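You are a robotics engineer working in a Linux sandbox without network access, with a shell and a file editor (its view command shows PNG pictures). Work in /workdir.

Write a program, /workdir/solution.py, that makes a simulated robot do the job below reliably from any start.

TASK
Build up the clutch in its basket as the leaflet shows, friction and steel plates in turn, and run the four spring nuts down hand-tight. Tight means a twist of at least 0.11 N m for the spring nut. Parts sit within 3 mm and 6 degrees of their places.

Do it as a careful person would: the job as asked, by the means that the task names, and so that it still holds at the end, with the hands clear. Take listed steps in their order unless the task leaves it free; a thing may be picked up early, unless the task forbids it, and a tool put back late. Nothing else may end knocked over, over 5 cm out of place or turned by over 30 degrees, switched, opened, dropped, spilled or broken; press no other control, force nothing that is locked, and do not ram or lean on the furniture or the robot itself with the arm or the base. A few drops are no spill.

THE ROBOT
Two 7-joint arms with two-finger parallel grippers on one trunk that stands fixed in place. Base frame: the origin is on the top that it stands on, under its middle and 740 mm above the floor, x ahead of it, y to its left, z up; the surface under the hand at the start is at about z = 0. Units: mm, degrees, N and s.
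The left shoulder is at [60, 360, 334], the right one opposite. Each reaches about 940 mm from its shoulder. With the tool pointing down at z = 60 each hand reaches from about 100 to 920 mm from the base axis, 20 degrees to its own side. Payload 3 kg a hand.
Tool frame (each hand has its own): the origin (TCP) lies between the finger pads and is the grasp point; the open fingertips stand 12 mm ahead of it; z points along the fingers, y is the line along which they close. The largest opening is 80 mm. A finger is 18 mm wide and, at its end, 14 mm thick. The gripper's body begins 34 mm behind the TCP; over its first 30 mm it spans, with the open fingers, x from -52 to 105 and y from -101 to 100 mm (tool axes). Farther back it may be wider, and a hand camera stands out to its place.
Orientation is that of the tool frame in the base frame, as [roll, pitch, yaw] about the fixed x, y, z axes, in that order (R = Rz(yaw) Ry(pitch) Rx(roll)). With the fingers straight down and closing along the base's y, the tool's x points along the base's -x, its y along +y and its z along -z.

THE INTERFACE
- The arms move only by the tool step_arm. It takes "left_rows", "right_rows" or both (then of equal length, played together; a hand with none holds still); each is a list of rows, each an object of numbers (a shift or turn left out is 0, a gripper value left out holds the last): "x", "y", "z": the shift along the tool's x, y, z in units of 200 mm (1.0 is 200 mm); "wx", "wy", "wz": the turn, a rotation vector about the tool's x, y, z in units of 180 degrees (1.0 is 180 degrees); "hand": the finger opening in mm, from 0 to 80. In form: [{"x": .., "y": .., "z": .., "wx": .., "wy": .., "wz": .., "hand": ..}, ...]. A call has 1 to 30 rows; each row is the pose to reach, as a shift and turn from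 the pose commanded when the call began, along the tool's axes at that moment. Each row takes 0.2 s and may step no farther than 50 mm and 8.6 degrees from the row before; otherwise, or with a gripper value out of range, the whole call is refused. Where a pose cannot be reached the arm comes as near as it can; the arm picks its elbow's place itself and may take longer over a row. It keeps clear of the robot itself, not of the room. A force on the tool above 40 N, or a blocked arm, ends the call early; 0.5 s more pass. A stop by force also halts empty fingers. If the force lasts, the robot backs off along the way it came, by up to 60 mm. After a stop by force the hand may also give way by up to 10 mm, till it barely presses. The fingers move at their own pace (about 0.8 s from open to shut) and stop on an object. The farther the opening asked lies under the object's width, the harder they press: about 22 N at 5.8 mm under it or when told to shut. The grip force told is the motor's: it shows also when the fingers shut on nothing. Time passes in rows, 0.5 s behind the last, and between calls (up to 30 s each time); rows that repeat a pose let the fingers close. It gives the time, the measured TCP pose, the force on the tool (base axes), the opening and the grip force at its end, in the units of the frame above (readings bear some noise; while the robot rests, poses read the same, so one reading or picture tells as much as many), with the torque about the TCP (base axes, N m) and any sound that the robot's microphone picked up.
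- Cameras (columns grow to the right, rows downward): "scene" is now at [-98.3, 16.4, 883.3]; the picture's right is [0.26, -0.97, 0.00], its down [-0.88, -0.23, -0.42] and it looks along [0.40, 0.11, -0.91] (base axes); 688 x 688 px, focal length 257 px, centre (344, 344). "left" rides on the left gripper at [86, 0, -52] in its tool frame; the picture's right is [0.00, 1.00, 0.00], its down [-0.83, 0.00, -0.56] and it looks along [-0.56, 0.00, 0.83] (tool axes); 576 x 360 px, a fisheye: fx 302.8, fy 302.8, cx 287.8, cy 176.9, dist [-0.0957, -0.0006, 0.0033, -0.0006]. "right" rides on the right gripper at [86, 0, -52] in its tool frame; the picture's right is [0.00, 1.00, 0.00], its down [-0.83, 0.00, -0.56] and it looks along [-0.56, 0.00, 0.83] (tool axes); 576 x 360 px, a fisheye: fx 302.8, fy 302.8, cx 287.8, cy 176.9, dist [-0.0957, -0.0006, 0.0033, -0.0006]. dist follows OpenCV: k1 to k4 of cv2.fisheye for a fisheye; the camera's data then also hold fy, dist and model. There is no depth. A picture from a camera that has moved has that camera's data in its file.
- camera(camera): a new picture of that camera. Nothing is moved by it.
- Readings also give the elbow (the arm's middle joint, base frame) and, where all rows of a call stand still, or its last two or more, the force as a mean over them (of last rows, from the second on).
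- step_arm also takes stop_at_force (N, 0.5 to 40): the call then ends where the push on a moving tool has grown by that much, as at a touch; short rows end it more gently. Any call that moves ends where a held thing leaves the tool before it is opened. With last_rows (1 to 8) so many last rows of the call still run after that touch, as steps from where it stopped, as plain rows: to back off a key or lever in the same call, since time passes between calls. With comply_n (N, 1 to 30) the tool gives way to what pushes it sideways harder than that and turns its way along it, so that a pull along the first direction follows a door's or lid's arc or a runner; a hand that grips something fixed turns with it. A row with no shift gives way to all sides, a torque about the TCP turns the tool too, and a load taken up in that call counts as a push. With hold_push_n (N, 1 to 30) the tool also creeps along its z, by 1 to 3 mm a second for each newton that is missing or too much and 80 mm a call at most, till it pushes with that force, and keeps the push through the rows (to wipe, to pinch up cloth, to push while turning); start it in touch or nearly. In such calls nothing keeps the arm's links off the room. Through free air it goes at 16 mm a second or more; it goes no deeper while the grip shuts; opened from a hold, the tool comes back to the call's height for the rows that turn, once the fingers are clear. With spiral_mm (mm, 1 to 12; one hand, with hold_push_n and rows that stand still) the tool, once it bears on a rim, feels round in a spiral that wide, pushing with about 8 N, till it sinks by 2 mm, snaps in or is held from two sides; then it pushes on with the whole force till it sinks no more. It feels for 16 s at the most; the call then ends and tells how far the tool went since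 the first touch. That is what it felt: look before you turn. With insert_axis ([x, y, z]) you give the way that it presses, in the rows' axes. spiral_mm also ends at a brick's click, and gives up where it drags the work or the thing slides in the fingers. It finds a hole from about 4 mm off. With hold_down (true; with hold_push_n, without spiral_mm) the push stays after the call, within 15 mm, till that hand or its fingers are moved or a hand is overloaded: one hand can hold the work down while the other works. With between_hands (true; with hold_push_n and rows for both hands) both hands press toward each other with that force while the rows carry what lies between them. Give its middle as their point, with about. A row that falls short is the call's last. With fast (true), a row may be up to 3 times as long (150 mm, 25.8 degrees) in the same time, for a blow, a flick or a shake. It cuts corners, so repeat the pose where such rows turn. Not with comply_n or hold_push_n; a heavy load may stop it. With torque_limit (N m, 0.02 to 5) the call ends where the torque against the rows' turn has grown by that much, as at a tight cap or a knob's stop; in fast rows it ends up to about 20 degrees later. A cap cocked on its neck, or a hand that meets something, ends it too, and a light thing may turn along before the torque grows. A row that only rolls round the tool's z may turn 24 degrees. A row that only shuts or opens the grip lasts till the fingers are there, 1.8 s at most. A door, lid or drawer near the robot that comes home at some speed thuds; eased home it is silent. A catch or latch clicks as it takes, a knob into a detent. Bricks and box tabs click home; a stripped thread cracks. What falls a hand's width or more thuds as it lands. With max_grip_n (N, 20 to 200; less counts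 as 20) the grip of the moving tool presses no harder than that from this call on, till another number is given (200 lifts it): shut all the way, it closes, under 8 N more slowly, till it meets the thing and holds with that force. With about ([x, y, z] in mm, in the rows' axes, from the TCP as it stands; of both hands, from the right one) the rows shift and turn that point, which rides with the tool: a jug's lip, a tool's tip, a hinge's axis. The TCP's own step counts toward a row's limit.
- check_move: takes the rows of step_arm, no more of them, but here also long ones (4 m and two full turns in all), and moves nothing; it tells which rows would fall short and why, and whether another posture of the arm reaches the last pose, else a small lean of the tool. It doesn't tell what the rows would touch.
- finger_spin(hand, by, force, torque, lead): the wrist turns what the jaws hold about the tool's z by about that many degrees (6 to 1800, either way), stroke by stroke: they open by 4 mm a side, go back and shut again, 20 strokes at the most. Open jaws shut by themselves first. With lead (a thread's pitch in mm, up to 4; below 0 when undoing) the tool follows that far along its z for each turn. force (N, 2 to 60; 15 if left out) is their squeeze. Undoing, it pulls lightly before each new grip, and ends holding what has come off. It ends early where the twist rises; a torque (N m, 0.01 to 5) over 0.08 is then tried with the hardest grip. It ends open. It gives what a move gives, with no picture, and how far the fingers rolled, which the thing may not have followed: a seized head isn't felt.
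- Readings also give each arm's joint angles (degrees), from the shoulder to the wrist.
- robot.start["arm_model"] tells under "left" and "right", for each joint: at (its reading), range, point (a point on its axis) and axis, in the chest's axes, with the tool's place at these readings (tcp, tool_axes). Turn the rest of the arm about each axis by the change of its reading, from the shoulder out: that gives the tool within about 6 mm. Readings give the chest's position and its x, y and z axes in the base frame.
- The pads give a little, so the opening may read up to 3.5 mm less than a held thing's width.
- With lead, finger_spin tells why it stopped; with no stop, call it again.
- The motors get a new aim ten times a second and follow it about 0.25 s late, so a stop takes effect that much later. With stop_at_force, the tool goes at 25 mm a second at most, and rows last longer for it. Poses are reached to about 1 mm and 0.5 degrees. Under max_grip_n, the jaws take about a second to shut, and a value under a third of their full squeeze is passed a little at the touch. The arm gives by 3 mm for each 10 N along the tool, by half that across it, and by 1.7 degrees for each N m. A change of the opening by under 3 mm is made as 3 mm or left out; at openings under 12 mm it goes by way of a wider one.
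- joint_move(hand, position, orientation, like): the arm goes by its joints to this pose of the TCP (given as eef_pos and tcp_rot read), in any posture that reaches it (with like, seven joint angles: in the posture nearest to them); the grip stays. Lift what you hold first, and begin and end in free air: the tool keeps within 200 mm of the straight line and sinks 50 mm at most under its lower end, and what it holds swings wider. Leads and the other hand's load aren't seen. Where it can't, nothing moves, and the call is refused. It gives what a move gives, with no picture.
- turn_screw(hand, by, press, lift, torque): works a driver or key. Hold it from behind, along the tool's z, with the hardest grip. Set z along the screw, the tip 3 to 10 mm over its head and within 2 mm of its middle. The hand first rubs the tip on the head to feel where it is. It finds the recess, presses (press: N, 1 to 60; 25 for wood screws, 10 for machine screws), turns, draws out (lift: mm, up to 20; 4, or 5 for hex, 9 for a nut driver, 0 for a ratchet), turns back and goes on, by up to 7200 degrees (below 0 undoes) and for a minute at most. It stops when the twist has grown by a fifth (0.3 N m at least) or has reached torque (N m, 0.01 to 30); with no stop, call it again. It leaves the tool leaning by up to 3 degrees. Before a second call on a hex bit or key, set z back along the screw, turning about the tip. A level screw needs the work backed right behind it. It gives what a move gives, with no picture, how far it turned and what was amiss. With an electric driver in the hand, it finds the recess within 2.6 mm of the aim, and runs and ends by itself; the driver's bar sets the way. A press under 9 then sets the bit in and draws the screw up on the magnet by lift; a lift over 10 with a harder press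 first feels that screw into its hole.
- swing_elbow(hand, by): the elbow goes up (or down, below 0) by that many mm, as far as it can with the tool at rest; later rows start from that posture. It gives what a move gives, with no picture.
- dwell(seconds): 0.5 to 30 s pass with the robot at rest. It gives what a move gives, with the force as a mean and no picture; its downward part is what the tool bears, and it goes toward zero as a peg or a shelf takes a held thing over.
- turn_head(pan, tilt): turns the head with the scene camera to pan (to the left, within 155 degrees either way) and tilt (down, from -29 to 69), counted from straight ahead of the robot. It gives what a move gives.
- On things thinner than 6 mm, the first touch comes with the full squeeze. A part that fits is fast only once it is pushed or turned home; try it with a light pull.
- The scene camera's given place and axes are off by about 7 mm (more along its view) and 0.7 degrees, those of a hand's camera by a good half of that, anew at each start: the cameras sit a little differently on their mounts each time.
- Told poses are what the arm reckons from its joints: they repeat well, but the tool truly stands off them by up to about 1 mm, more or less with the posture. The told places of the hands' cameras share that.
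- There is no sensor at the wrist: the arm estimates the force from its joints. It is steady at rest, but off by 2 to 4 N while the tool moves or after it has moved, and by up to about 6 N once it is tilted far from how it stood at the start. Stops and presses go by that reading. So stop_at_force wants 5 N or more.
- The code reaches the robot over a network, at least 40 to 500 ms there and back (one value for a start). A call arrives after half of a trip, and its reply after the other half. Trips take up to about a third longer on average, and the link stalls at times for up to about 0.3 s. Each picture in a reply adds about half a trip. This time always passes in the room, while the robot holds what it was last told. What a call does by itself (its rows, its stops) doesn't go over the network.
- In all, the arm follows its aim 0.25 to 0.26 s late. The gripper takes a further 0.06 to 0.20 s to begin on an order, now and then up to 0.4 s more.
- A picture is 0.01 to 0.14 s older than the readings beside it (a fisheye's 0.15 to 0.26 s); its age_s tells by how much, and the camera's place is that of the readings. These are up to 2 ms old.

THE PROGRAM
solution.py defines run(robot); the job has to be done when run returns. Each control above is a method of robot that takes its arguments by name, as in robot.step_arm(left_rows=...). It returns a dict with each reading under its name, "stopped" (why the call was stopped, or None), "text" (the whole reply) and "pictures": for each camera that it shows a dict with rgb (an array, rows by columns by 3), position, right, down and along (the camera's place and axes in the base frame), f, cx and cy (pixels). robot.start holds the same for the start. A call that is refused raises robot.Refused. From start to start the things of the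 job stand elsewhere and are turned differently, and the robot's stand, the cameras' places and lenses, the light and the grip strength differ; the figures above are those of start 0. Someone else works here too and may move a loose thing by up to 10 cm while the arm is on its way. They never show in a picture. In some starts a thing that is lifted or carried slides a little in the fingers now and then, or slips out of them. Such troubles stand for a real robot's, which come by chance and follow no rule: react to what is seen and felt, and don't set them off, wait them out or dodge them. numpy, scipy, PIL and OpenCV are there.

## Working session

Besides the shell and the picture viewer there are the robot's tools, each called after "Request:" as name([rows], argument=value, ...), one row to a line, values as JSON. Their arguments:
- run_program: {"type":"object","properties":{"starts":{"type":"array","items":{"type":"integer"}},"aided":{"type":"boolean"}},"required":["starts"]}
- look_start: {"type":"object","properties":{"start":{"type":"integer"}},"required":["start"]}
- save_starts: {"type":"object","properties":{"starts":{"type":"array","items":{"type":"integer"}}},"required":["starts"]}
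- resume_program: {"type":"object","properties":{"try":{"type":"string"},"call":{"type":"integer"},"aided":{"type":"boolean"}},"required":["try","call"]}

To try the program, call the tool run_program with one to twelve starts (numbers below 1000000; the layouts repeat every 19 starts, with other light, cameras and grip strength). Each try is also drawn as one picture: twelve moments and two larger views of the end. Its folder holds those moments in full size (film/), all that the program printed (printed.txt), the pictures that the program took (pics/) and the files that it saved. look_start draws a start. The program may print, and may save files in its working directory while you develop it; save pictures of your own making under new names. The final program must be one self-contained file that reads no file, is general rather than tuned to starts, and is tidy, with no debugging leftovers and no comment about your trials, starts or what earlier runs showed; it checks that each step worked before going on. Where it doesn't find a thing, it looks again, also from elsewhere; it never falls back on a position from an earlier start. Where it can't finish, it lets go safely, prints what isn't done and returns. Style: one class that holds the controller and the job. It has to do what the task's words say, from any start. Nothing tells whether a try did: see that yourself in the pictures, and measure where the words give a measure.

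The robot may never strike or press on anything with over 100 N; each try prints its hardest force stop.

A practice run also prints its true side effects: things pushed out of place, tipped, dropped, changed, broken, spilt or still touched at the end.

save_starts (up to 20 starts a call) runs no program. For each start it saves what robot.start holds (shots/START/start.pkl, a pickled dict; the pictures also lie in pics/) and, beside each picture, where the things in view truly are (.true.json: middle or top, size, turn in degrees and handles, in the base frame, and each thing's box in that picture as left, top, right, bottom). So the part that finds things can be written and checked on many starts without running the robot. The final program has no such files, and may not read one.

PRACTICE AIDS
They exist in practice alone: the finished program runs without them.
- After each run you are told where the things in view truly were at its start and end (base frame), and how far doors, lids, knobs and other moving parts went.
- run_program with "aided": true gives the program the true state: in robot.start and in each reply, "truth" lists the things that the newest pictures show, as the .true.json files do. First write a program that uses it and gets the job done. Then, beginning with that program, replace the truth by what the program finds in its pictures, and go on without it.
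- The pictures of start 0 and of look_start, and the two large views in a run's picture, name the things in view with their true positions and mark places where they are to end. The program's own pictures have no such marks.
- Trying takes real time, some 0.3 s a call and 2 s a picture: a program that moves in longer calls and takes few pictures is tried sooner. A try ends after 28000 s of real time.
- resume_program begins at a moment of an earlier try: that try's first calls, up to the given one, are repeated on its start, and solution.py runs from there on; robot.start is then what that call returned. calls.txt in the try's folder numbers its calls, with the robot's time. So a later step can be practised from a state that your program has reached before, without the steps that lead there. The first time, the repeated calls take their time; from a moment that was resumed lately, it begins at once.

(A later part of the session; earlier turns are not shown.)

View /workdir/v/a.png

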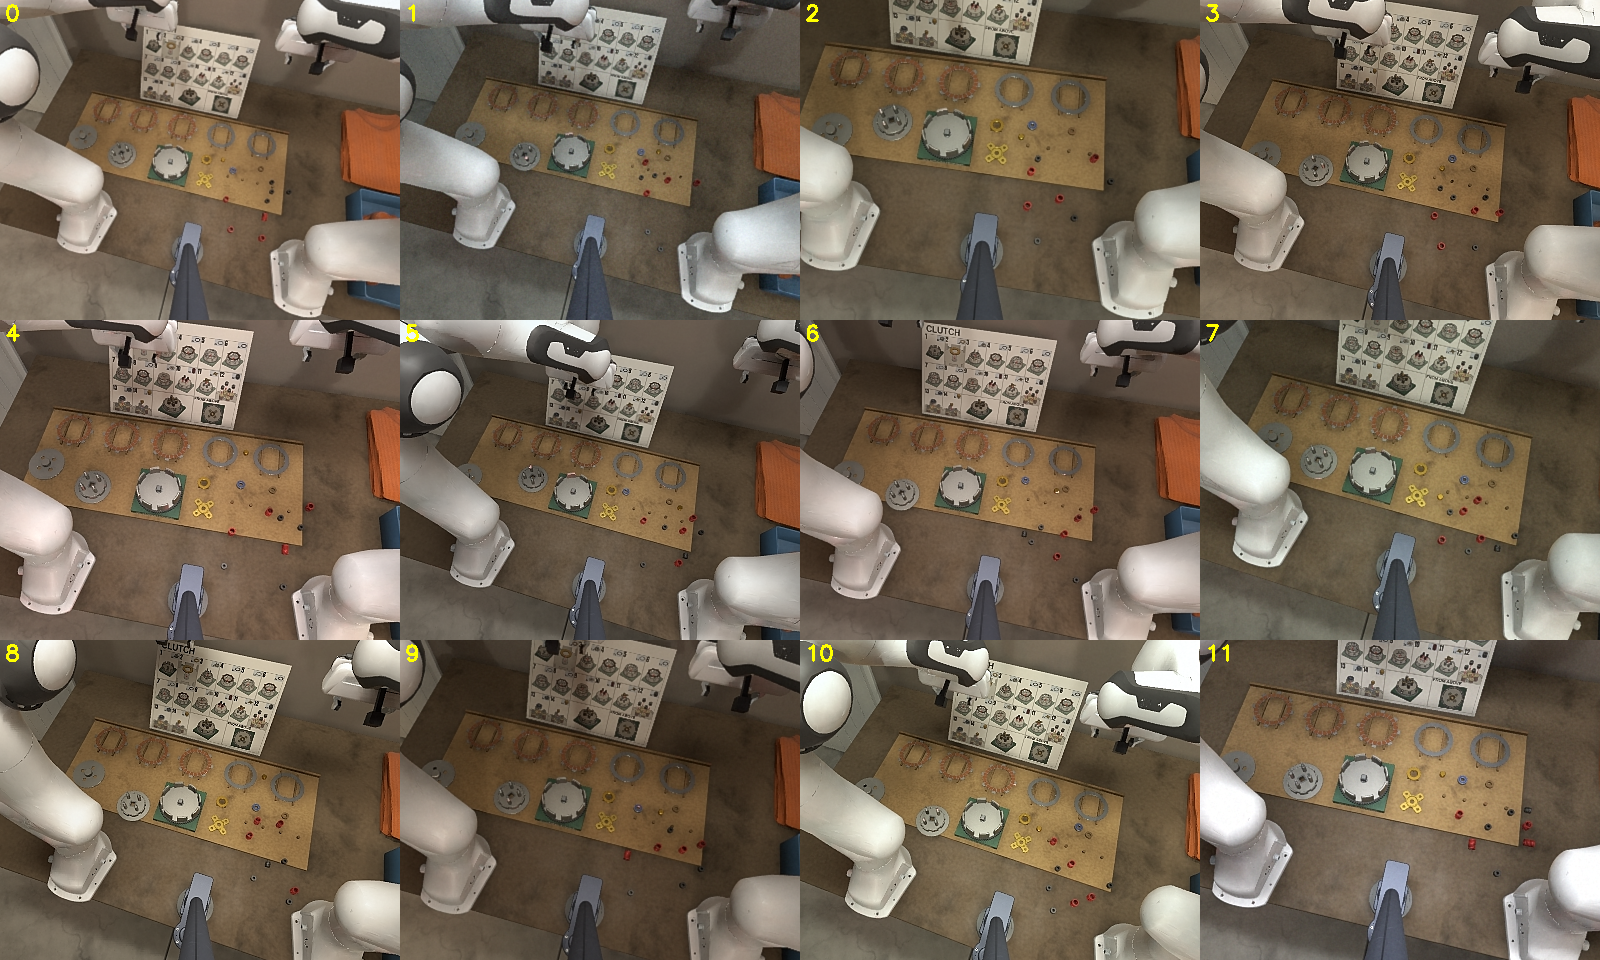

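```bash
cd /workdir; grep -v -e "friction plate" -e "steel plate" all_truth.txt | sed -n '78,400p' | cut -c1-110 | sed 's/\.0//g'; grep -e "friction plate" -e "steel plate" -e thrust -e lifter all_truth.txt | sort | uniq -c
```

```text
    clutch spring [296, -289, 21] [18, 18, 24] 102 0 [9, 33] 
    lifter plate [260, -5, 14] [58, 58, 10] -90 0 [9, 19] 
    pressure plate [262, 510, 17] [111, 111, 16] -35 0 [9, 25] 
    push pin [338, -169, 18] [16, 16, 18] -1 0 [9, 27] 
    release bearing [359, -68, 14] [26, 26, 9] -27 0 [9, 18] 
    spring nut [181, -88, 8] [16, 16, 15] 90 90 [-3, 19] 
    thrust washer [340, 5, 18] [38, 38, 3] -90 0 [16, 19] 
START 7 [613.6, 257.9, 316.7] [558, -275.4, 367.4] [17.4, 68.8] [-103.9   17.6  879.6] [0.1, -0.1, 333.9]
    clutch hub [232, 295, 39] [110, 110, 59] -90 0 [9, 68] 
    clutch spring [107, -97, 12] [18, 18, 24] 65 0 [0, 24] 
    clutch spring [140, -196, 12] [18, 18, 24] -175 0 [0, 24] 
    clutch spring [199, -136, 21] [18, 18, 24] -17 0 [9, 33] 
    clutch spring [241, -167, 21] [18, 18, 24] -136 0 [9, 33] 
    lifter plate [210, -5, 14] [58, 58, 10] -90 0 [9, 19] 
    pressure plate [265, 451, 17] [111, 111, 16] 0 0 [9, 25] 
    push pin [221, -67, 18] [16, 16, 18] -166 0 [9, 27] 
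    release bearing [293, -122, 14] [26, 26, 9] -36 0 [9, 18] 
    spring nut [99, -171, 8] [16, 16, 15] -146 0 [0, 15] 
    thrust washer [290, 5, 18] [38, 38, 3] -90 0 [16, 19] 
START 8 [617.8, 257.2, 344.3] [494, -230.4, 357.7] [18, 64.9] [-98.9  19.9 883.7] [0, -0, 334.1]
    clutch hub [241, 279, 39] [110, 110, 59] -83 0 [9, 68] 
    clutch spring [129, -261, 12] [18, 18, 24] -86 0 [0, 24] 
    clutch spring [250, -103, 21] [18, 18, 24] 29 0 [9, 33] 
    clutch spring [306, -117, 21] [18, 18, 24] 99 0 [9, 33] 
    clutch spring [317, -186, 21] [18, 18, 24] -94 0 [9, 33] 
    lifter plate [260, -5, 14] [58, 58, 10] -90 0 [9, 19] 
    pressure plate [307, 470, 17] [111, 111, 16] -55 0 [9, 25] 
    push pin [472, -109, 18] [16, 16, 18] 14 0 [9, 27] 
    release bearing [355, -105, 14] [26, 26, 9] -90 0 [9, 18] 
    spring nut [129, -143, 8] [16, 16, 15] -174 0 [0, 15] 
    thrust washer [340, 5, 18] [38, 38, 3] -90 0 [16, 19] 
START 9 [567.4, 202.6, 326.8] [481.1, -191.3, 355.5] [14.7, 65.6] [-98.7  16.1 883. ] [0, -0.1, 334]
    clutch hub [265, 290, 39] [110, 110, 59] 58 0 [9, 68] 
    clutch spring [176, -83, 9] [18, 18, 24] -91 90 [-4, 22] 
    clutch spring [218, -161, 21] [18, 18, 24] -91 0 [9, 33] 
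    clutch spring [229, -231, 21] [18, 18, 24] -85 0 [9, 33] 
    clutch spring [258, -280, 21] [18, 18, 24] 10 0 [9, 33] 
    lifter plate [260, -5, 14] [58, 58, 10] -90 0 [9, 19] 
    pressure plate [278, 540, 17] [111, 111, 16] -7 0 [9, 25] 
    push pin [328, -155, 18] [16, 16, 18] -35 0 [9, 27] 
    release bearing [326, -88, 14] [26, 26, 9] -117 0 [9, 18] 
    spring nut [280, -190, 17] [16, 16, 15] 78 0 [9, 24] 
    thrust washer [340, 5, 18] [38, 38, 3] -90 0 [16, 19] 
START 10 [526.9, 302.7, 268.5] [506.5, -146.4, 289.9] [19.2, 62.2] [-96.   22.3 886.7] [-0.1, 0.1, 334]
    clutch hub [238, 286, 39] [110, 110, 59] 103 0 [9, 68] 
    clutch spring [134, -195, 12] [18, 18, 24] -172 0 [0, 24] 
    clutch spring [166, -237, 12] [18, 18, 24] 21 0 [0, 24] 
    clutch spring [240, -164, 21] [18, 18, 24] -16 0 [9, 33] 
    clutch spring [293, -98, 21] [18, 18, 24] -45 0 [9, 33] 
    lifter plate [260, -5, 14] [58, 58, 10] -90 0 [9, 19] 
    pressure plate [266, 536, 17] [111, 111, 16] -80 0 [9, 25] 
    push pin [319, -46, 18] [16, 16, 18] 31 0 [9, 27] 
    release bearing [370, -165, 14] [26, 26, 9] 73 0 [9, 18] 
    spring nut [151, -118, 8] [16, 16, 15] -171 0 [0, 15] 
    thrust washer [340, 5, 18] [38, 38, 3] -90 0 [16, 19] 
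START 11 [619.3, 161.1, 360.6] [641.7, -243.2, 297.9] [12.1, 68.8] [-102.4   12.3  879.6] [-0, 0, 334]
    clutch hub [256, 296, 39] [110, 110, 59] 45 0 [9, 68] 
    clutch spring [179, -175, 9] [18, 18, 24] -90 90 [0, 19] 
    clutch spring [214, -315, 9] [18, 18, 24] 1 90 [-2, 20] 
    clutch spring [247, -130, 21] [18, 18, 24] 149 0 [9, 33] 
    clutch spring [258, -306, 12] [18, 18, 24] -140 0 [0, 24] 
    lifter plate [260, -5, 14] [58, 58, 10] -90 0 [9, 19] 
    pressure plate [252, 491, 17] [111, 111, 16] 149 0 [9, 25] 
    push pin [353, -71, 18] [16, 16, 18] 178 0 [9, 27] 
    release bearing [351, -127, 14] [26, 26, 9] 149 0 [9, 18] 
    spring nut [304, -307, 8] [16, 16, 15] -179 90 [-2, 17] 
    thrust washer [340, 5, 18] [38, 38, 3] -90 0 [16, 19] 
START 12 [578.8, 350.7, 347.4] [629.1, -288.4, 284.2] [20.9, 67.2] [-102.9   21.8  881.2] [-0.1, 0.1, 334]
    clutch hub [236, 336, 39] [110, 110, 59] 100 0 [9, 68] 
    clutch leaflet [661, 166, 133] [420, 193, 265] -88 0 [0, 265] 
    clutch spring [55, -239, 12] [18, 18, 24] 168 0 [0, 24] 
    clutch spring [159, -224, 12] [18, 18, 24] 114 0 [0, 24] 
    clutch spring [269, -168, 21] [18, 18, 24] 136 0 [9, 33] 
    clutch spring [274, -112, 21] [18, 18, 24] -90 0 [9, 33] 
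    lifter plate [260, -5, 14] [58, 58, 10] -90 0 [9, 19] 
    pressure plate [222, 516, 17] [111, 111, 16] 52 0 [9, 25] 
    push pin [336, -64, 18] [16, 16, 18] 45 0 [9, 27] 
    release bearing [372, -113, 14] [26, 26, 9] 171 0 [9, 18] 
    thrust washer [340, 5, 18] [38, 38, 3] -90 0 [16, 19] 
START 13 [552.8, 240.7, 293.4] [559.5, -249.1, 280] [14.4, 67.1] [-100.7   15.2  881.4] [-0.1, 0, 334.1]
    clutch hub [282, 295, 39] [110, 110, 59] -90 0 [9, 68] 
    clutch spring [142, -275, 12] [18, 18, 24] -77 0 [0, 24] 
    clutch spring [231, -106, 21] [18, 18, 24] 119 0 [9, 33] 
    clutch spring [238, -263, 21] [18, 18, 24] -142 0 [9, 33] 
    clutch spring [302, -105, 21] [18, 18, 24] 54 0 [9, 33] 
    lifter plate [260, -5, 14] [58, 58, 10] -90 0 [9, 19] 
    pressure plate [226, 439, 17] [111, 111, 16] -26 0 [9, 25] 
    push pin [351, -174, 18] [16, 16, 18] 52 0 [9, 27] 
    release bearing [348, -68, 14] [26, 26, 9] -91 0 [9, 18] 
    spring nut [60, -188, 8] [16, 16, 15] 122 0 [0, 15] 
    thrust washer [340, 5, 18] [38, 38, 3] -90 0 [16, 19] 
START 14 [608.7, 208.5, 351.2] [544.5, -241.6, 268.1] [17.1, 68.8] [-103.7   17.2  879.6] [0, 0.1, 333.9]
    clutch hub [225, 314, 39] [110, 110, 59] 108 0 [9, 68] 
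    clutch spring [110, -107, 12] [18, 18, 24] 161 0 [0, 24] 
    clutch spring [162, -169, 12] [18, 18, 24] -135 0 [0, 24] 
    clutch spring [164, -121, 12] [18, 18, 24] -46 0 [0, 24] 
    clutch spring [255, -280, 21] [18, 18, 24] -106 0 [9, 33] 
    lifter plate [260, -5, 14] [58, 58, 10] -90 0 [9, 19] 
    pressure plate [286, 525, 17] [111, 111, 16] -34 0 [9, 25] 
    push pin [334, -205, 18] [16, 16, 18] 95 0 [9, 27] 
    release bearing [323, -88, 14] [26, 26, 9] 164 0 [9, 18] 
    spring nut [250, -173, 17] [16, 16, 15] 126 0 [9, 24] 
    thrust washer [340, 5, 18] [38, 38, 3] -90 0 [16, 19] 
START 15 [607.3, 333.3, 362.4] [636.2, -274.7, 263.1] [9, 68.8] [-101.9    9.2  879.5] [0.1, -0.1, 334]
    clutch hub [282, 295, 39] [110, 110, 59] -90 0 [9, 68] 
    clutch spring [93, -166, 12] [18, 18, 24] 145 0 [0, 24] 
    clutch spring [228, -286, 21] [18, 18, 24] -22 0 [9, 33] 
    clutch spring [269, -272, 21] [18, 18, 24] 79 0 [9, 33] 
    clutch spring [278, -211, 21] [18, 18, 24] -175 0 [9, 33] 
    lifter plate [260, -5, 14] [58, 58, 10] -90 0 [9, 19] 
    pressure plate [279, 496, 17] [111, 111, 16] 72 0 [9, 25] 
    release bearing [355, -105, 14] [26, 26, 9] -90 0 [9, 18] 
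    spring nut [54, -236, 8] [16, 16, 15] -89 0 [0, 15] 
    spring nut [318, -279, 17] [16, 16, 15] 121 0 [9, 24] 
    thrust washer [340, 5, 18] [38, 38, 3] -90 0 [16, 19] 
START 16 [633.6, 186, 258.7] [565.5, -340.9, 330] [13.4, 68.8] [-102.7   13.6  879.5] [-0, -0.1, 333.9]
    clutch hub [275, 283, 39] [110, 110, 59] 16 0 [9, 68] 
    clutch spring [130, -223, 12] [18, 18, 24] 32 0 [0, 24] 
    clutch spring [143, -269, 12] [18, 18, 24] 144 0 [0, 24] 
    clutch spring [203, -149, 21] [18, 18, 24] 98 0 [9, 33] 
    clutch spring [261, -226, 21] [18, 18, 24] 71 0 [9, 33] 
    lifter plate [260, -5, 14] [58, 58, 10] -90 0 [9, 19] 
    pressure plate [207, 433, 17] [111, 111, 16] 100 0 [9, 25] 
    push pin [352, -114, 18] [16, 16, 18] 163 0 [9, 27] 
    release bearing [339, -40, 14] [26, 26, 9] 92 0 [9, 18] 
    spring nut [283, -98, 17] [16, 16, 15] 163 0 [9, 24] 
    thrust washer [340, 5, 18] [38, 38, 3] -90 0 [16, 19] 
START 17 [586.5, 263.9, 342.8] [593.5, -317.6, 273.2] [14.3, 66.2] [-99.4  15.4 882.3] [-0.1, 0, 334.1]
    clutch hub [282, 295, 39] [110, 110, 59] -90 0 [9, 68] 
    clutch spring [164, -222, 12] [18, 18, 24] 166 0 [0, 24] 
    clutch spring [223, -209, 21] [18, 18, 24] -59 0 [9, 33] 
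    clutch spring [224, -310, 9] [18, 18, 24] 0 90 [-3, 21] 
    clutch spring [291, -311, 9] [18, 18, 24] 1 90 [-2, 20] 
    lifter plate [260, -5, 14] [58, 58, 10] -90 0 [9, 19] 
    pressure plate [226, 464, 17] [111, 111, 16] 10 0 [9, 25] 
    push pin [364, -229, 18] [16, 16, 18] -79 0 [9, 27] 
    release bearing [373, -135, 14] [26, 26, 9] 44 0 [9, 18] 
    spring nut [237, -153, 17] [16, 16, 15] -9 0 [9, 24] 
    thrust washer [340, 5, 18] [38, 38, 3] -90 0 [16, 19] 
START 18 [533.7, 169.8, 269.4] [527, -190.3, 260.3] [13.1, 67.7] [-101.2   13.6  880.7] [0.2, -0.2, 334]
    clutch hub [203, 310, 39] [110, 110, 59] -114 0 [9, 68] 
    clutch spring [55, -234, 12] [18, 18, 24] -93 0 [0, 24] 
    clutch spring [131, -109, 9] [18, 18, 24] 89 90 [-2, 20] 
    clutch spring [237, -111, 21] [18, 18, 24] 75 0 [9, 33] 
    clutch spring [247, -317, 9] [18, 18, 24] 2 90 [-2, 20] 
    lifter plate [210, -5, 14] [58, 58, 10] -90 0 [9, 19] 
    pressure plate [217, 504, 17] [111, 111, 16] 5 0 [9, 25] 
    push pin [285, -225, 18] [16, 16, 18] -47 0 [9, 27] 
    release bearing [308, -49, 14] [26, 26, 9] 125 0 [9, 18] 
    spring nut [125, -238, 8] [16, 16, 15] -152 0 [0, 15] 
    thrust washer [290, 5, 18] [38, 38, 3] -90 0 [16, 19] 
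      2     friction plate [410.0, 130.0, 18.0] [127.0, 127.0, 3.0] -90.0 0 [16.0, 19.0] 
      2     friction plate [410.0, 290.0, 18.0] [127.0, 127.0, 3.0] -90.0 0 [16.0, 19.0] 
      2     friction plate [410.0, 450.0, 18.0] [127.0, 127.0, 3.0] -90.0 0 [16.0, 19.0] 
     17     friction plate [460.0, 130.0, 18.0] [127.0, 127.0, 3.0] -90.0 0 [16.0, 19.0] 
     17     friction plate [460.0, 290.0, 18.0] [127.0, 127.0, 3.0] -90.0 0 [16.0, 19.0] 
     17     friction plate [460.0, 450.0, 18.0] [127.0, 127.0, 3.0] -90.0 0 [16.0, 19.0] 
      2     lifter plate [210.0, -5.0, 14.0] [58.0, 58.0, 10.0] -90.0 0 [9.0, 19.0] 
     17     lifter plate [260.0, -5.0, 14.0] [58.0, 58.0, 10.0] -90.0 0 [9.0, 19.0] 
      2     steel plate [410.0, -190.0, 17.0] [111.0, 111.0, 2.0] -90.0 0 [16.0, 18.0] 
      2     steel plate [410.0, -30.0, 17.0] [111.0, 111.0, 2.0] -90.0 0 [16.0, 18.0] 
     17     steel plate [460.0, -190.0, 17.0] [111.0, 111.0, 2.0] -90.0 0 [16.0, 18.0] 
     17     steel plate [460.0, -30.0, 17.0] [111.0, 111.0, 2.0] -90.0 0 [16.0, 18.0] 
      2     thrust washer [290.0, 5.0, 18.0] [38.0, 38.0, 3.0] -90.0 0 [16.0, 19.0] 
     17     thrust washer [340.0, 5.0, 18.0] [38.0, 38.0, 3.0] -90.0 0 [16.0, 19.0] 
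```

```bash
cd /workdir; cat > solution.py <<'EOF'
import numpy as np, os, pickle
from scipy.spatial.transform import Rotation as Rot

def down(yaw=0.0, pitch=0.0):
    return Rot.from_euler('z', yaw, degrees=True).as_matrix() @ Rot.from_euler('y', pitch, degrees=True).as_matrix() @ np.diag([-1., 1, -1])

class C:
    def __init__(s, robot):
        s.r = robot; s.st = robot.start
    def pose(s, h):
        return np.array(s.st[h+'_eef_pos'], float), Rot.from_euler('xyz', s.st[h+'_tcp_rot'], degrees=True).as_matrix()
    def go(s, h, p, R, **kw):
        p0, R0 = s.pose(h)
        d = R0.T @ (np.array(p, float) - p0); w = Rot.from_matrix(R0.T @ R).as_rotvec(degrees=True)
        n = int(max(1, np.ceil(np.linalg.norm(d)/40), np.ceil(np.linalg.norm(w)/8)))
        rows = [dict(zip(['x','y','z','wx','wy','wz'], map(float, np.r_[d/200, w/180]*(i+1)/n))) for i in range(n)]
        s.st = s.r.step_arm(**{h+'_rows': rows}, **kw)
        return s.st
    def cam(s, h, c, R):
        s.go(h, np.array(c) - R @ np.array([86, 0, -52.]), R)
        s.r.dwell(seconds=0.5)
        r = s.r.camera(camera=h)
        print(h, c, s.st[h+'_eef_pos'], s.st['stopped'], list(s.st['pictures']), r['pictures'][h]['position'])

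def run(robot):
    c = C(robot)
    print(os.getcwd(), os.listdir('.'))
    try: print(os.listdir('/workdir'))
    except Exception as e: print(e)
    R = down(0, -25)
    c.cam('left', [400, 130, 300], R)
    print(c.st['text'])
    for z, x in [(260, 530), (170, 480)]:
        for y in (270, 170, 70, -30):
            c.cam('left', [x, y, z], R)
    R = down(0, 15)
    for p in [(400,-30,170),(400,130,170),(400,290,170),(250,323,200),(280,498,170),(240,130,200),(250,-5,170)]:
        c.cam('left', p, R)
    c.go('left', [400, 300, 300], down())
    for p in [(300,-80,160),(260,-220,160),(150,-220,160),(150,-120,160)]:
        c.cam('right', p, R)
EOF
```

```text
(no output)
```

Request:
run_program(starts=[0], aided=true)

```text
start 0: the program ran to its end; ended at 72 s after 61 calls; force stops 0; side effects: none; picture: runs/002_start0/film.png
truly, at the start (base frame, mm): thrust washer middle [340.0, 5.0, 18.0], turned -90.0 degrees; clutch hub middle [282.0, 323.0, 39.0], turned 170.0 degrees; friction plate middle [460.0, 450.0, 18.0], turned -90.0 degrees; steel plate middle [460.0, -30.0, 17.0], turned -90.0 degrees; friction plate middle [460.0, 290.0, 18.0], turned -90.0 degrees; steel plate middle [460.0, -190.0, 17.0], turned -90.0 degrees; friction plate middle [460.0, 130.0, 18.0], turned -90.0 degrees; pressure plate middle [318.0, 498.0, 17.0], turned 87.0 degrees; lifter plate middle [260.0, -5.0, 14.0], turned -90.0 degrees; clutch spring middle [203.0, -92.0, 21.0], turned -116.0 degrees; clutch spring middle [102.0, -231.0, 12.0], turned -36.0 degrees; clutch spring middle [178.0, -234.0, 9.0], turned 90.0 degrees; clutch spring middle [105.0, -126.0, 12.0], turned -68.0 degrees; release bearing middle [321.0, -99.0, 14.0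], turned -180.0 degrees; push pin middle [352.0, -55.0, 18.0], turned -16.0 degrees; spring nut middle [309.0, -243.0, 17.0], turned -23.0 degrees
truly, at the end (base frame, mm): thrust washer middle [340.0, 5.0, 18.0], turned -90.0 degrees; clutch hub middle [282.0, 323.0, 39.0], turned 170.0 degrees; friction plate middle [460.0, 450.0, 18.0], turned -90.0 degrees; steel plate middle [460.0, -30.0, 17.0], turned -90.0 degrees; friction plate middle [460.0, 290.0, 18.0], turned -90.0 degrees; steel plate middle [460.0, -190.0, 17.0], turned -90.0 degrees; friction plate middle [460.0, 130.0, 18.0], turned -90.0 degrees; pressure plate middle [318.0, 498.0, 17.0], turned 87.0 degrees; lifter plate middle [260.0, -5.0, 14.0], turned -90.0 degrees; clutch spring middle [203.0, -92.0, 21.0], turned -116.0 degrees; clutch spring middle [102.0, -231.0, 12.0], turned -36.0 degrees; clutch spring middle [178.0, -234.0, 9.0], turned 90.0 degrees; clutch spring middle [105.0, -126.0, 12.0], turned -68.0 degrees; release bearing middle [321.0, -99.0, 14.0], turned -180.0 degrees; push pin middle [352.0, -55.0, 18.0], turned -16.0 degrees; spring nut middle [309.0, -243.0, 17.0], turned -23.0 degrees
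/workdir/runs/002_start0 ['.link', 'solution.py', 'printed.txt', 'pics']
['shots', 'all_truth.txt', 'solution.py', 'v', 'pics', 'start0', 'runs']
left [400, 130, 300] [499.6, 129.8, 289.0] None [] [400.2 129.8 299.6]
time_s: 1.8
left_eef_pos: [499.6, 129.8, 289.0]
left_tcp_rot: [-179.9, 25.0, 180.0]
left_contact_force: [2.0, -0.6, -0.8]
left_wrist_torque: [0.1, 0.42, 0.2]
left_grip_width: 80.1
left_grip_force: 0.0
left_joint angles: [6.6, -14.3, 22.3, 147.8, -16.0, 24.3, 42.8]
left_elbow: [52.2, 329.1, 658.9]
right_eef_pos: [545.0, -201.8, 348.8]
right_tcp_rot: [180.0, 0.0, -180.0]
right_contact_force: [0.3, 0.1, -0.1]
right_wrist_torque: [-0.01, 0.02, 0.06]
right_grip_width: 80.1
right_grip_force: 0.0
right_joint angles: [12.2, -7.1, 5.7, 124.2, 0.8, 62.9, 17.4]
right_elbow: [100.0, -343.0, 658.3]
left joints allow a turn about the tool's z of: [270.0, -130.0]
chest position: [0.0, 0.2, 333.9]
chest axes: [[1.0, 0.0, 0.0], [0.0, 1.0, 0.0], [0.0, 0.0, 1.0]]
head pan, tilt: [14.9, 65.2]
left [530, 270, 260] [630.0, 269.9, 249.5] None [] [530.5 270.2 259.9]
left [530, 170, 260] [630.2, 169.4, 249.5] None [] [530.1 169.2 259.7]
left [530, 70, 260] [630.5, 71.8, 249.0] None [] [530.4  71.3 258.4]
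left [530, -30, 260] [629.0, -30.5, 248.6] None [] [529.3 -30.1 259. ]
left [480, 270, 170] [579.4, 270.3, 158.1] None [] [480.5 269.9 169.1]
left [480, 170, 170] [580.3, 169.1, 159.5] None [] [480.8 170.3 170.1]
left [480, 70, 170] [580.2, 70.9, 158.9] None [] [479.9  71.3 169. ]
left [480, -30, 170] [579.7, -30.5, 159.5] None [] [479.7 -29.8 169.7]
left (400, -30, 170) [469.9, -30.0, 97.7] None [] [400.  -30.2 169.3]
left (400, 130, 170) [470.1, 129.1, 96.8] None [] [400.7 128.8 169.1]
left (400, 290, 170) [469.9, 289.8, 97.2] None [] [400.4 290.5 169.3]
left (250, 323, 200) [319.6, 324.3, 127.5] None [] [250.7 323.9 199.9]
left (280, 498, 170) [349.9, 497.9, 97.8] None [] [280.9 496.9 170.6]
left (240, 130, 200) [310.1, 129.7, 127.1] None [] [241.1 129.2 199.2]
left (250, -5, 170) [320.1, -4.9, 97.6] None [] [250.4  -5.  169.6]
right (300, -80, 160) [368.7, -80.5, 87.3] None [] [299.6 -80.6 159.7]
right (260, -220, 160) [330.2, -219.5, 87.6] None [] [ 260.6 -219.7  159.7]
right (150, -220, 160) [220.2, -221.2, 87.4] None [] [ 151.1 -220.2  160.8]
right (150, -120, 160) [219.2, -119.2, 88.7] None [] [ 149.6 -119.9  160.6]
```

```bash
cd /workdir; ls runs/002_start0 runs/002_start0/pics; head -8 runs/002_start0/calls.txt; python3 -c "
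import cv2,glob,numpy as np
fs=sorted(glob.glob('runs/002_start0/pics/*.png'))
print(fs)
"
```

```text
runs/002_start0:
calls.txt
film
film.png
pics
printed.txt
solution.py

runs/002_start0/pics:
000_left.json
000_left.png
000_right.json
000_right.png
000_scene.json
000_scene.png
003_left.json
003_left.png
007_left.json
007_left.png
010_left.json
010_left.png
014_left.json
014_left.png
017_left.json
017_left.png
021_left.json
021_left.png
024_left.json
024_left.png
028_left.json
028_left.png
031_left.json
031_left.png
035_left.json
035_left.png
039_left.json
039_left.png
042_left.json
042_left.png
046_left.json
046_left.png
049_left.json
049_left.png
053_left.json
053_left.png
057_left.json
057_left.png
062_right.json
062_right.png
065_right.json
065_right.png
069_right.json
069_right.png
072_right.json
072_right.png
1 1.8 s step_arm
2 3.0 s dwell
3 3.2 s camera
4 5.8 s step_arm
5 7.0 s dwell
6 7.2 s camera
7 8.8 s step_arm
8 10.1 s dwell
['runs/002_start0/pics/000_left.png', 'runs/002_start0/pics/000_right.png', 'runs/002_start0/pics/000_scene.png', 'runs/002_start0/pics/003_left.png', 'runs/002_start0/pics/007_left.png', 'runs/002_start0/pics/010_left.png', 'runs/002_start0/pics/014_left.png', 'runs/002_start0/pics/017_left.png', 'runs/002_start0/pics/021_left.png', 'runs/002_start0/pics/024_left.png', 'runs/002_start0/pics/028_left.png', 'runs/002_start0/pics/031_left.png', 'runs/002_start0/pics/035_left.png', 'runs/002_start0/pics/039_left.png', 'runs/002_start0/pics/042_left.png', 'runs/002_start0/pics/046_left.png', 'runs/002_start0/pics/049_left.png', 'runs/002_start0/pics/053_left.png', 'runs/002_start0/pics/057_left.png', 'runs/002_start0/pics/062_right.png', 'runs/002_start0/pics/065_right.png', 'runs/002_start0/pics/069_right.png', 'runs/002_start0/pics/072_right.png']
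```

```bash
cd /workdir; cat > mont.py <<'EOF'
import cv2,sys,numpy as np
def mont(files,out,cols=2,scale=1.5,rot=True,crop=None):
    ims=[]
    for f in files:
        im=cv2.imread(f)
        if crop: im=im[crop[1]:crop[3],crop[0]:crop[2]]
        if rot: im=im[::-1,::-1]
        im=cv2.resize(im,None,fx=scale,fy=scale,interpolation=cv2.INTER_CUBIC)
        cv2.putText(im,f.split('/')[-1][:-4],(5,18),0,0.55,(0,255,255),2)
        ims.append(im)
    h=max(i.shape[0] for i in ims); w=max(i.shape[1] for i in ims)
    ims=[cv2.copyMakeBorder(i,0,h-i.shape[0],0,w-i.shape[1],0) for i in ims]
    while len(ims)%cols: ims.append(ims[0]*0)
    cv2.imwrite(out,np.vstack([np.hstack(ims[i:i+cols]) for i in range(0,len(ims),cols)]))
EOF
python3 -c "
from mont import *
d='runs/002_start0/pics/'
mont([d+f'{n:03d}_left.png' for n in (7,10,14,17)],'v/a.png')
mont([d+f'{n:03d}_left.png' for n in (21,24,28,31)],'v/b.png')
mont([d+f'{n:03d}_left.png' for n in (3,)],'v/c.png',1,2.5)
"
```

```text
(no output)
```

View /workdir/v/a.png

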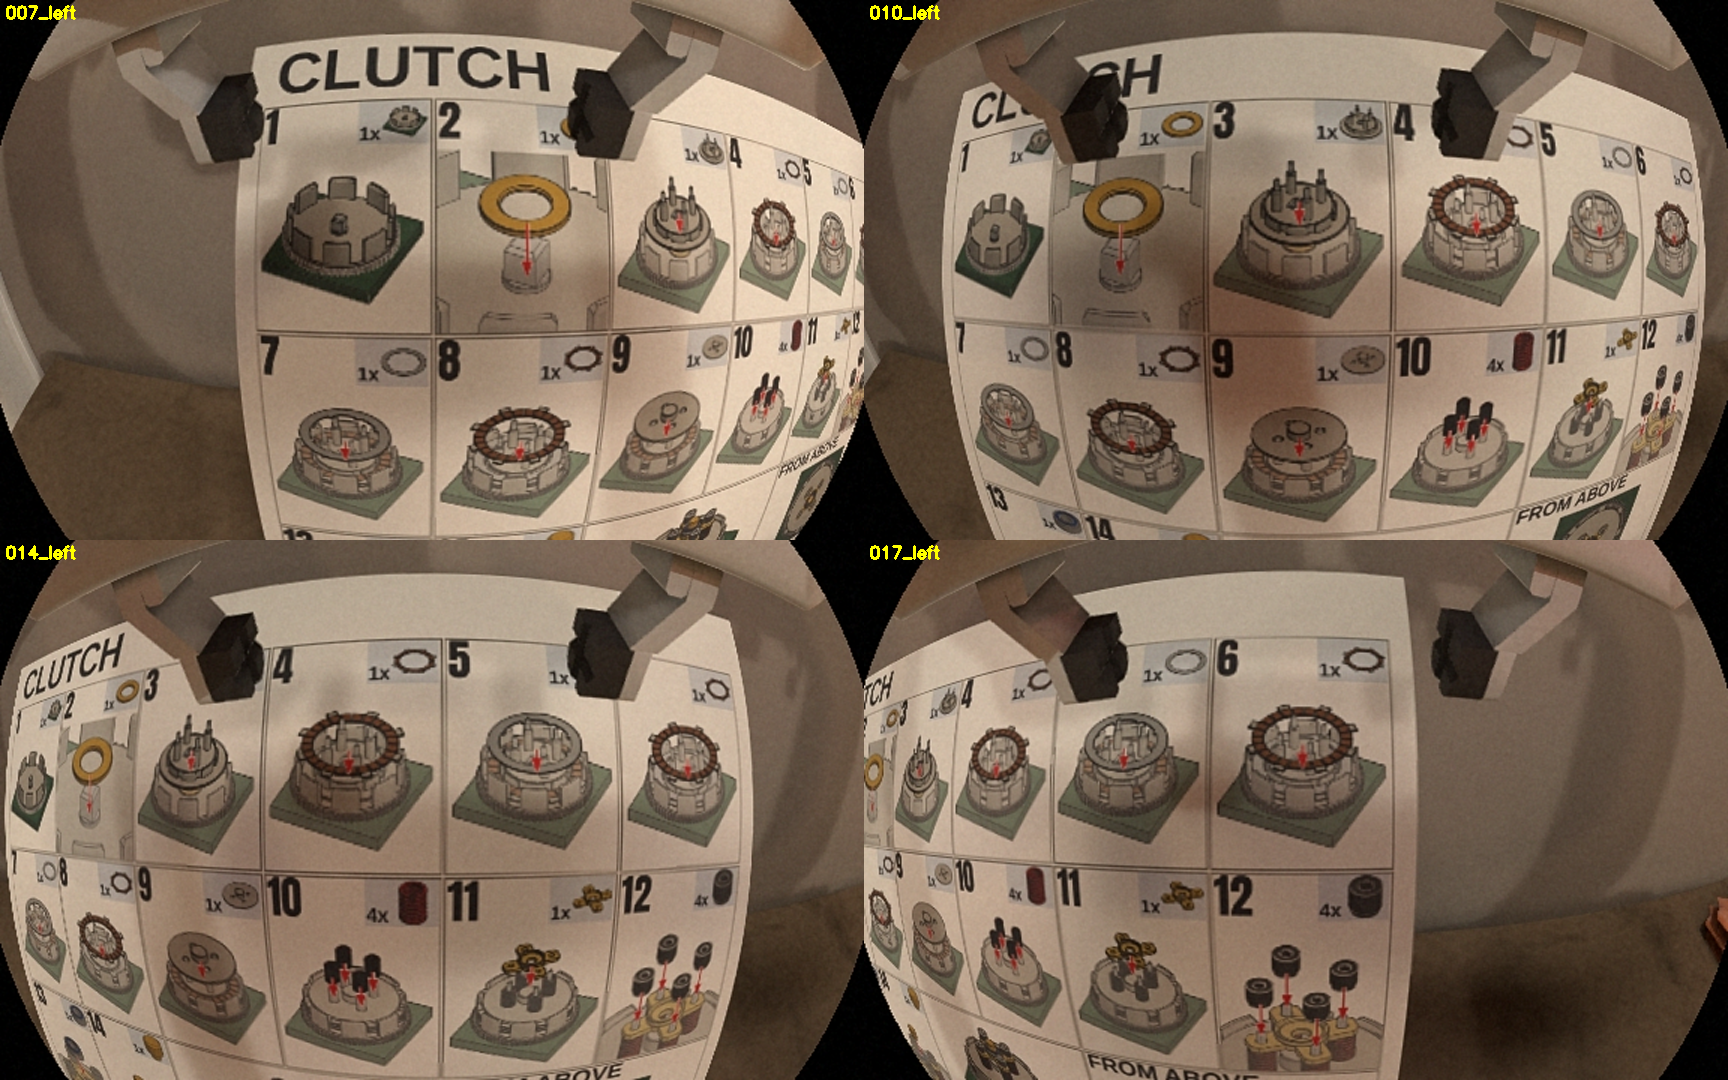

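View /workdir/v/b.png

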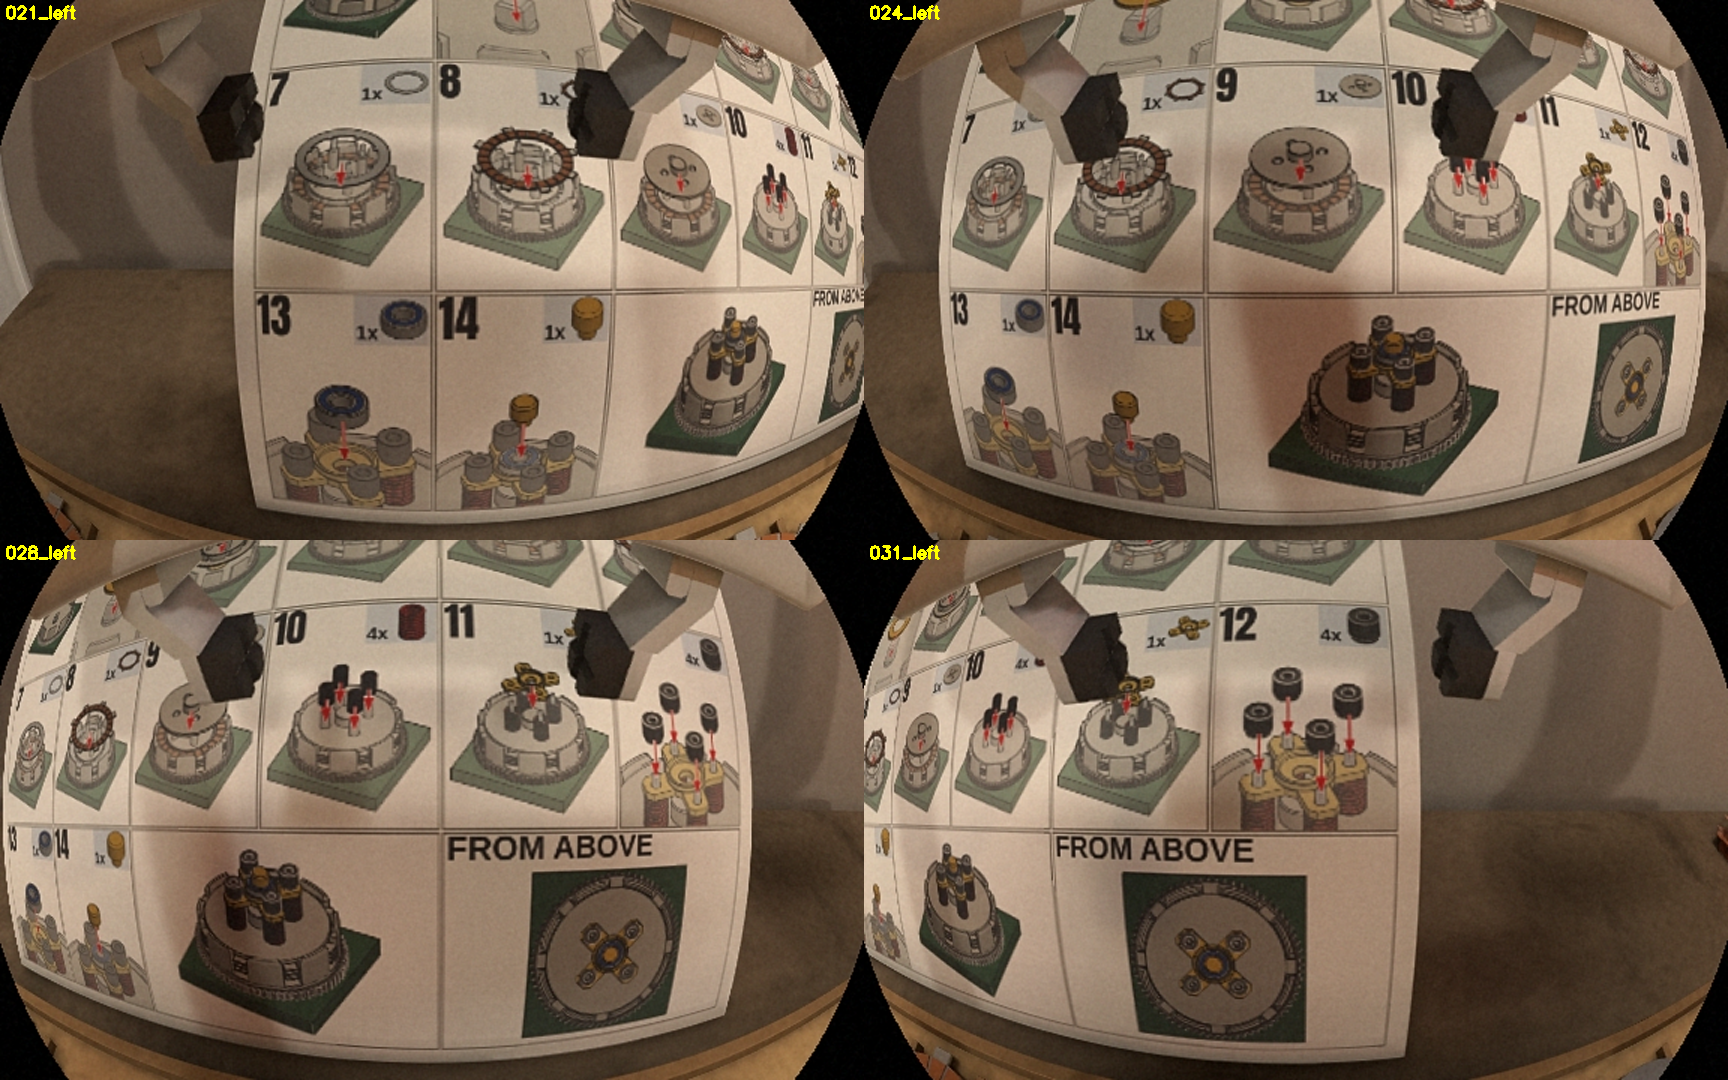

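```bash
cd /workdir; python3 -c "
from mont import *
d='runs/002_start0/pics/'
mont([d+f'{n:03d}_left.png' for n in (35,39,46,49)],'v/a.png')
mont([d+f'{n:03d}_left.png' for n in (53,57)]+[d+f'{n:03d}_right.png' for n in (62,65,69,72)],'v/b.png')
"
```

```text
(no output)
```

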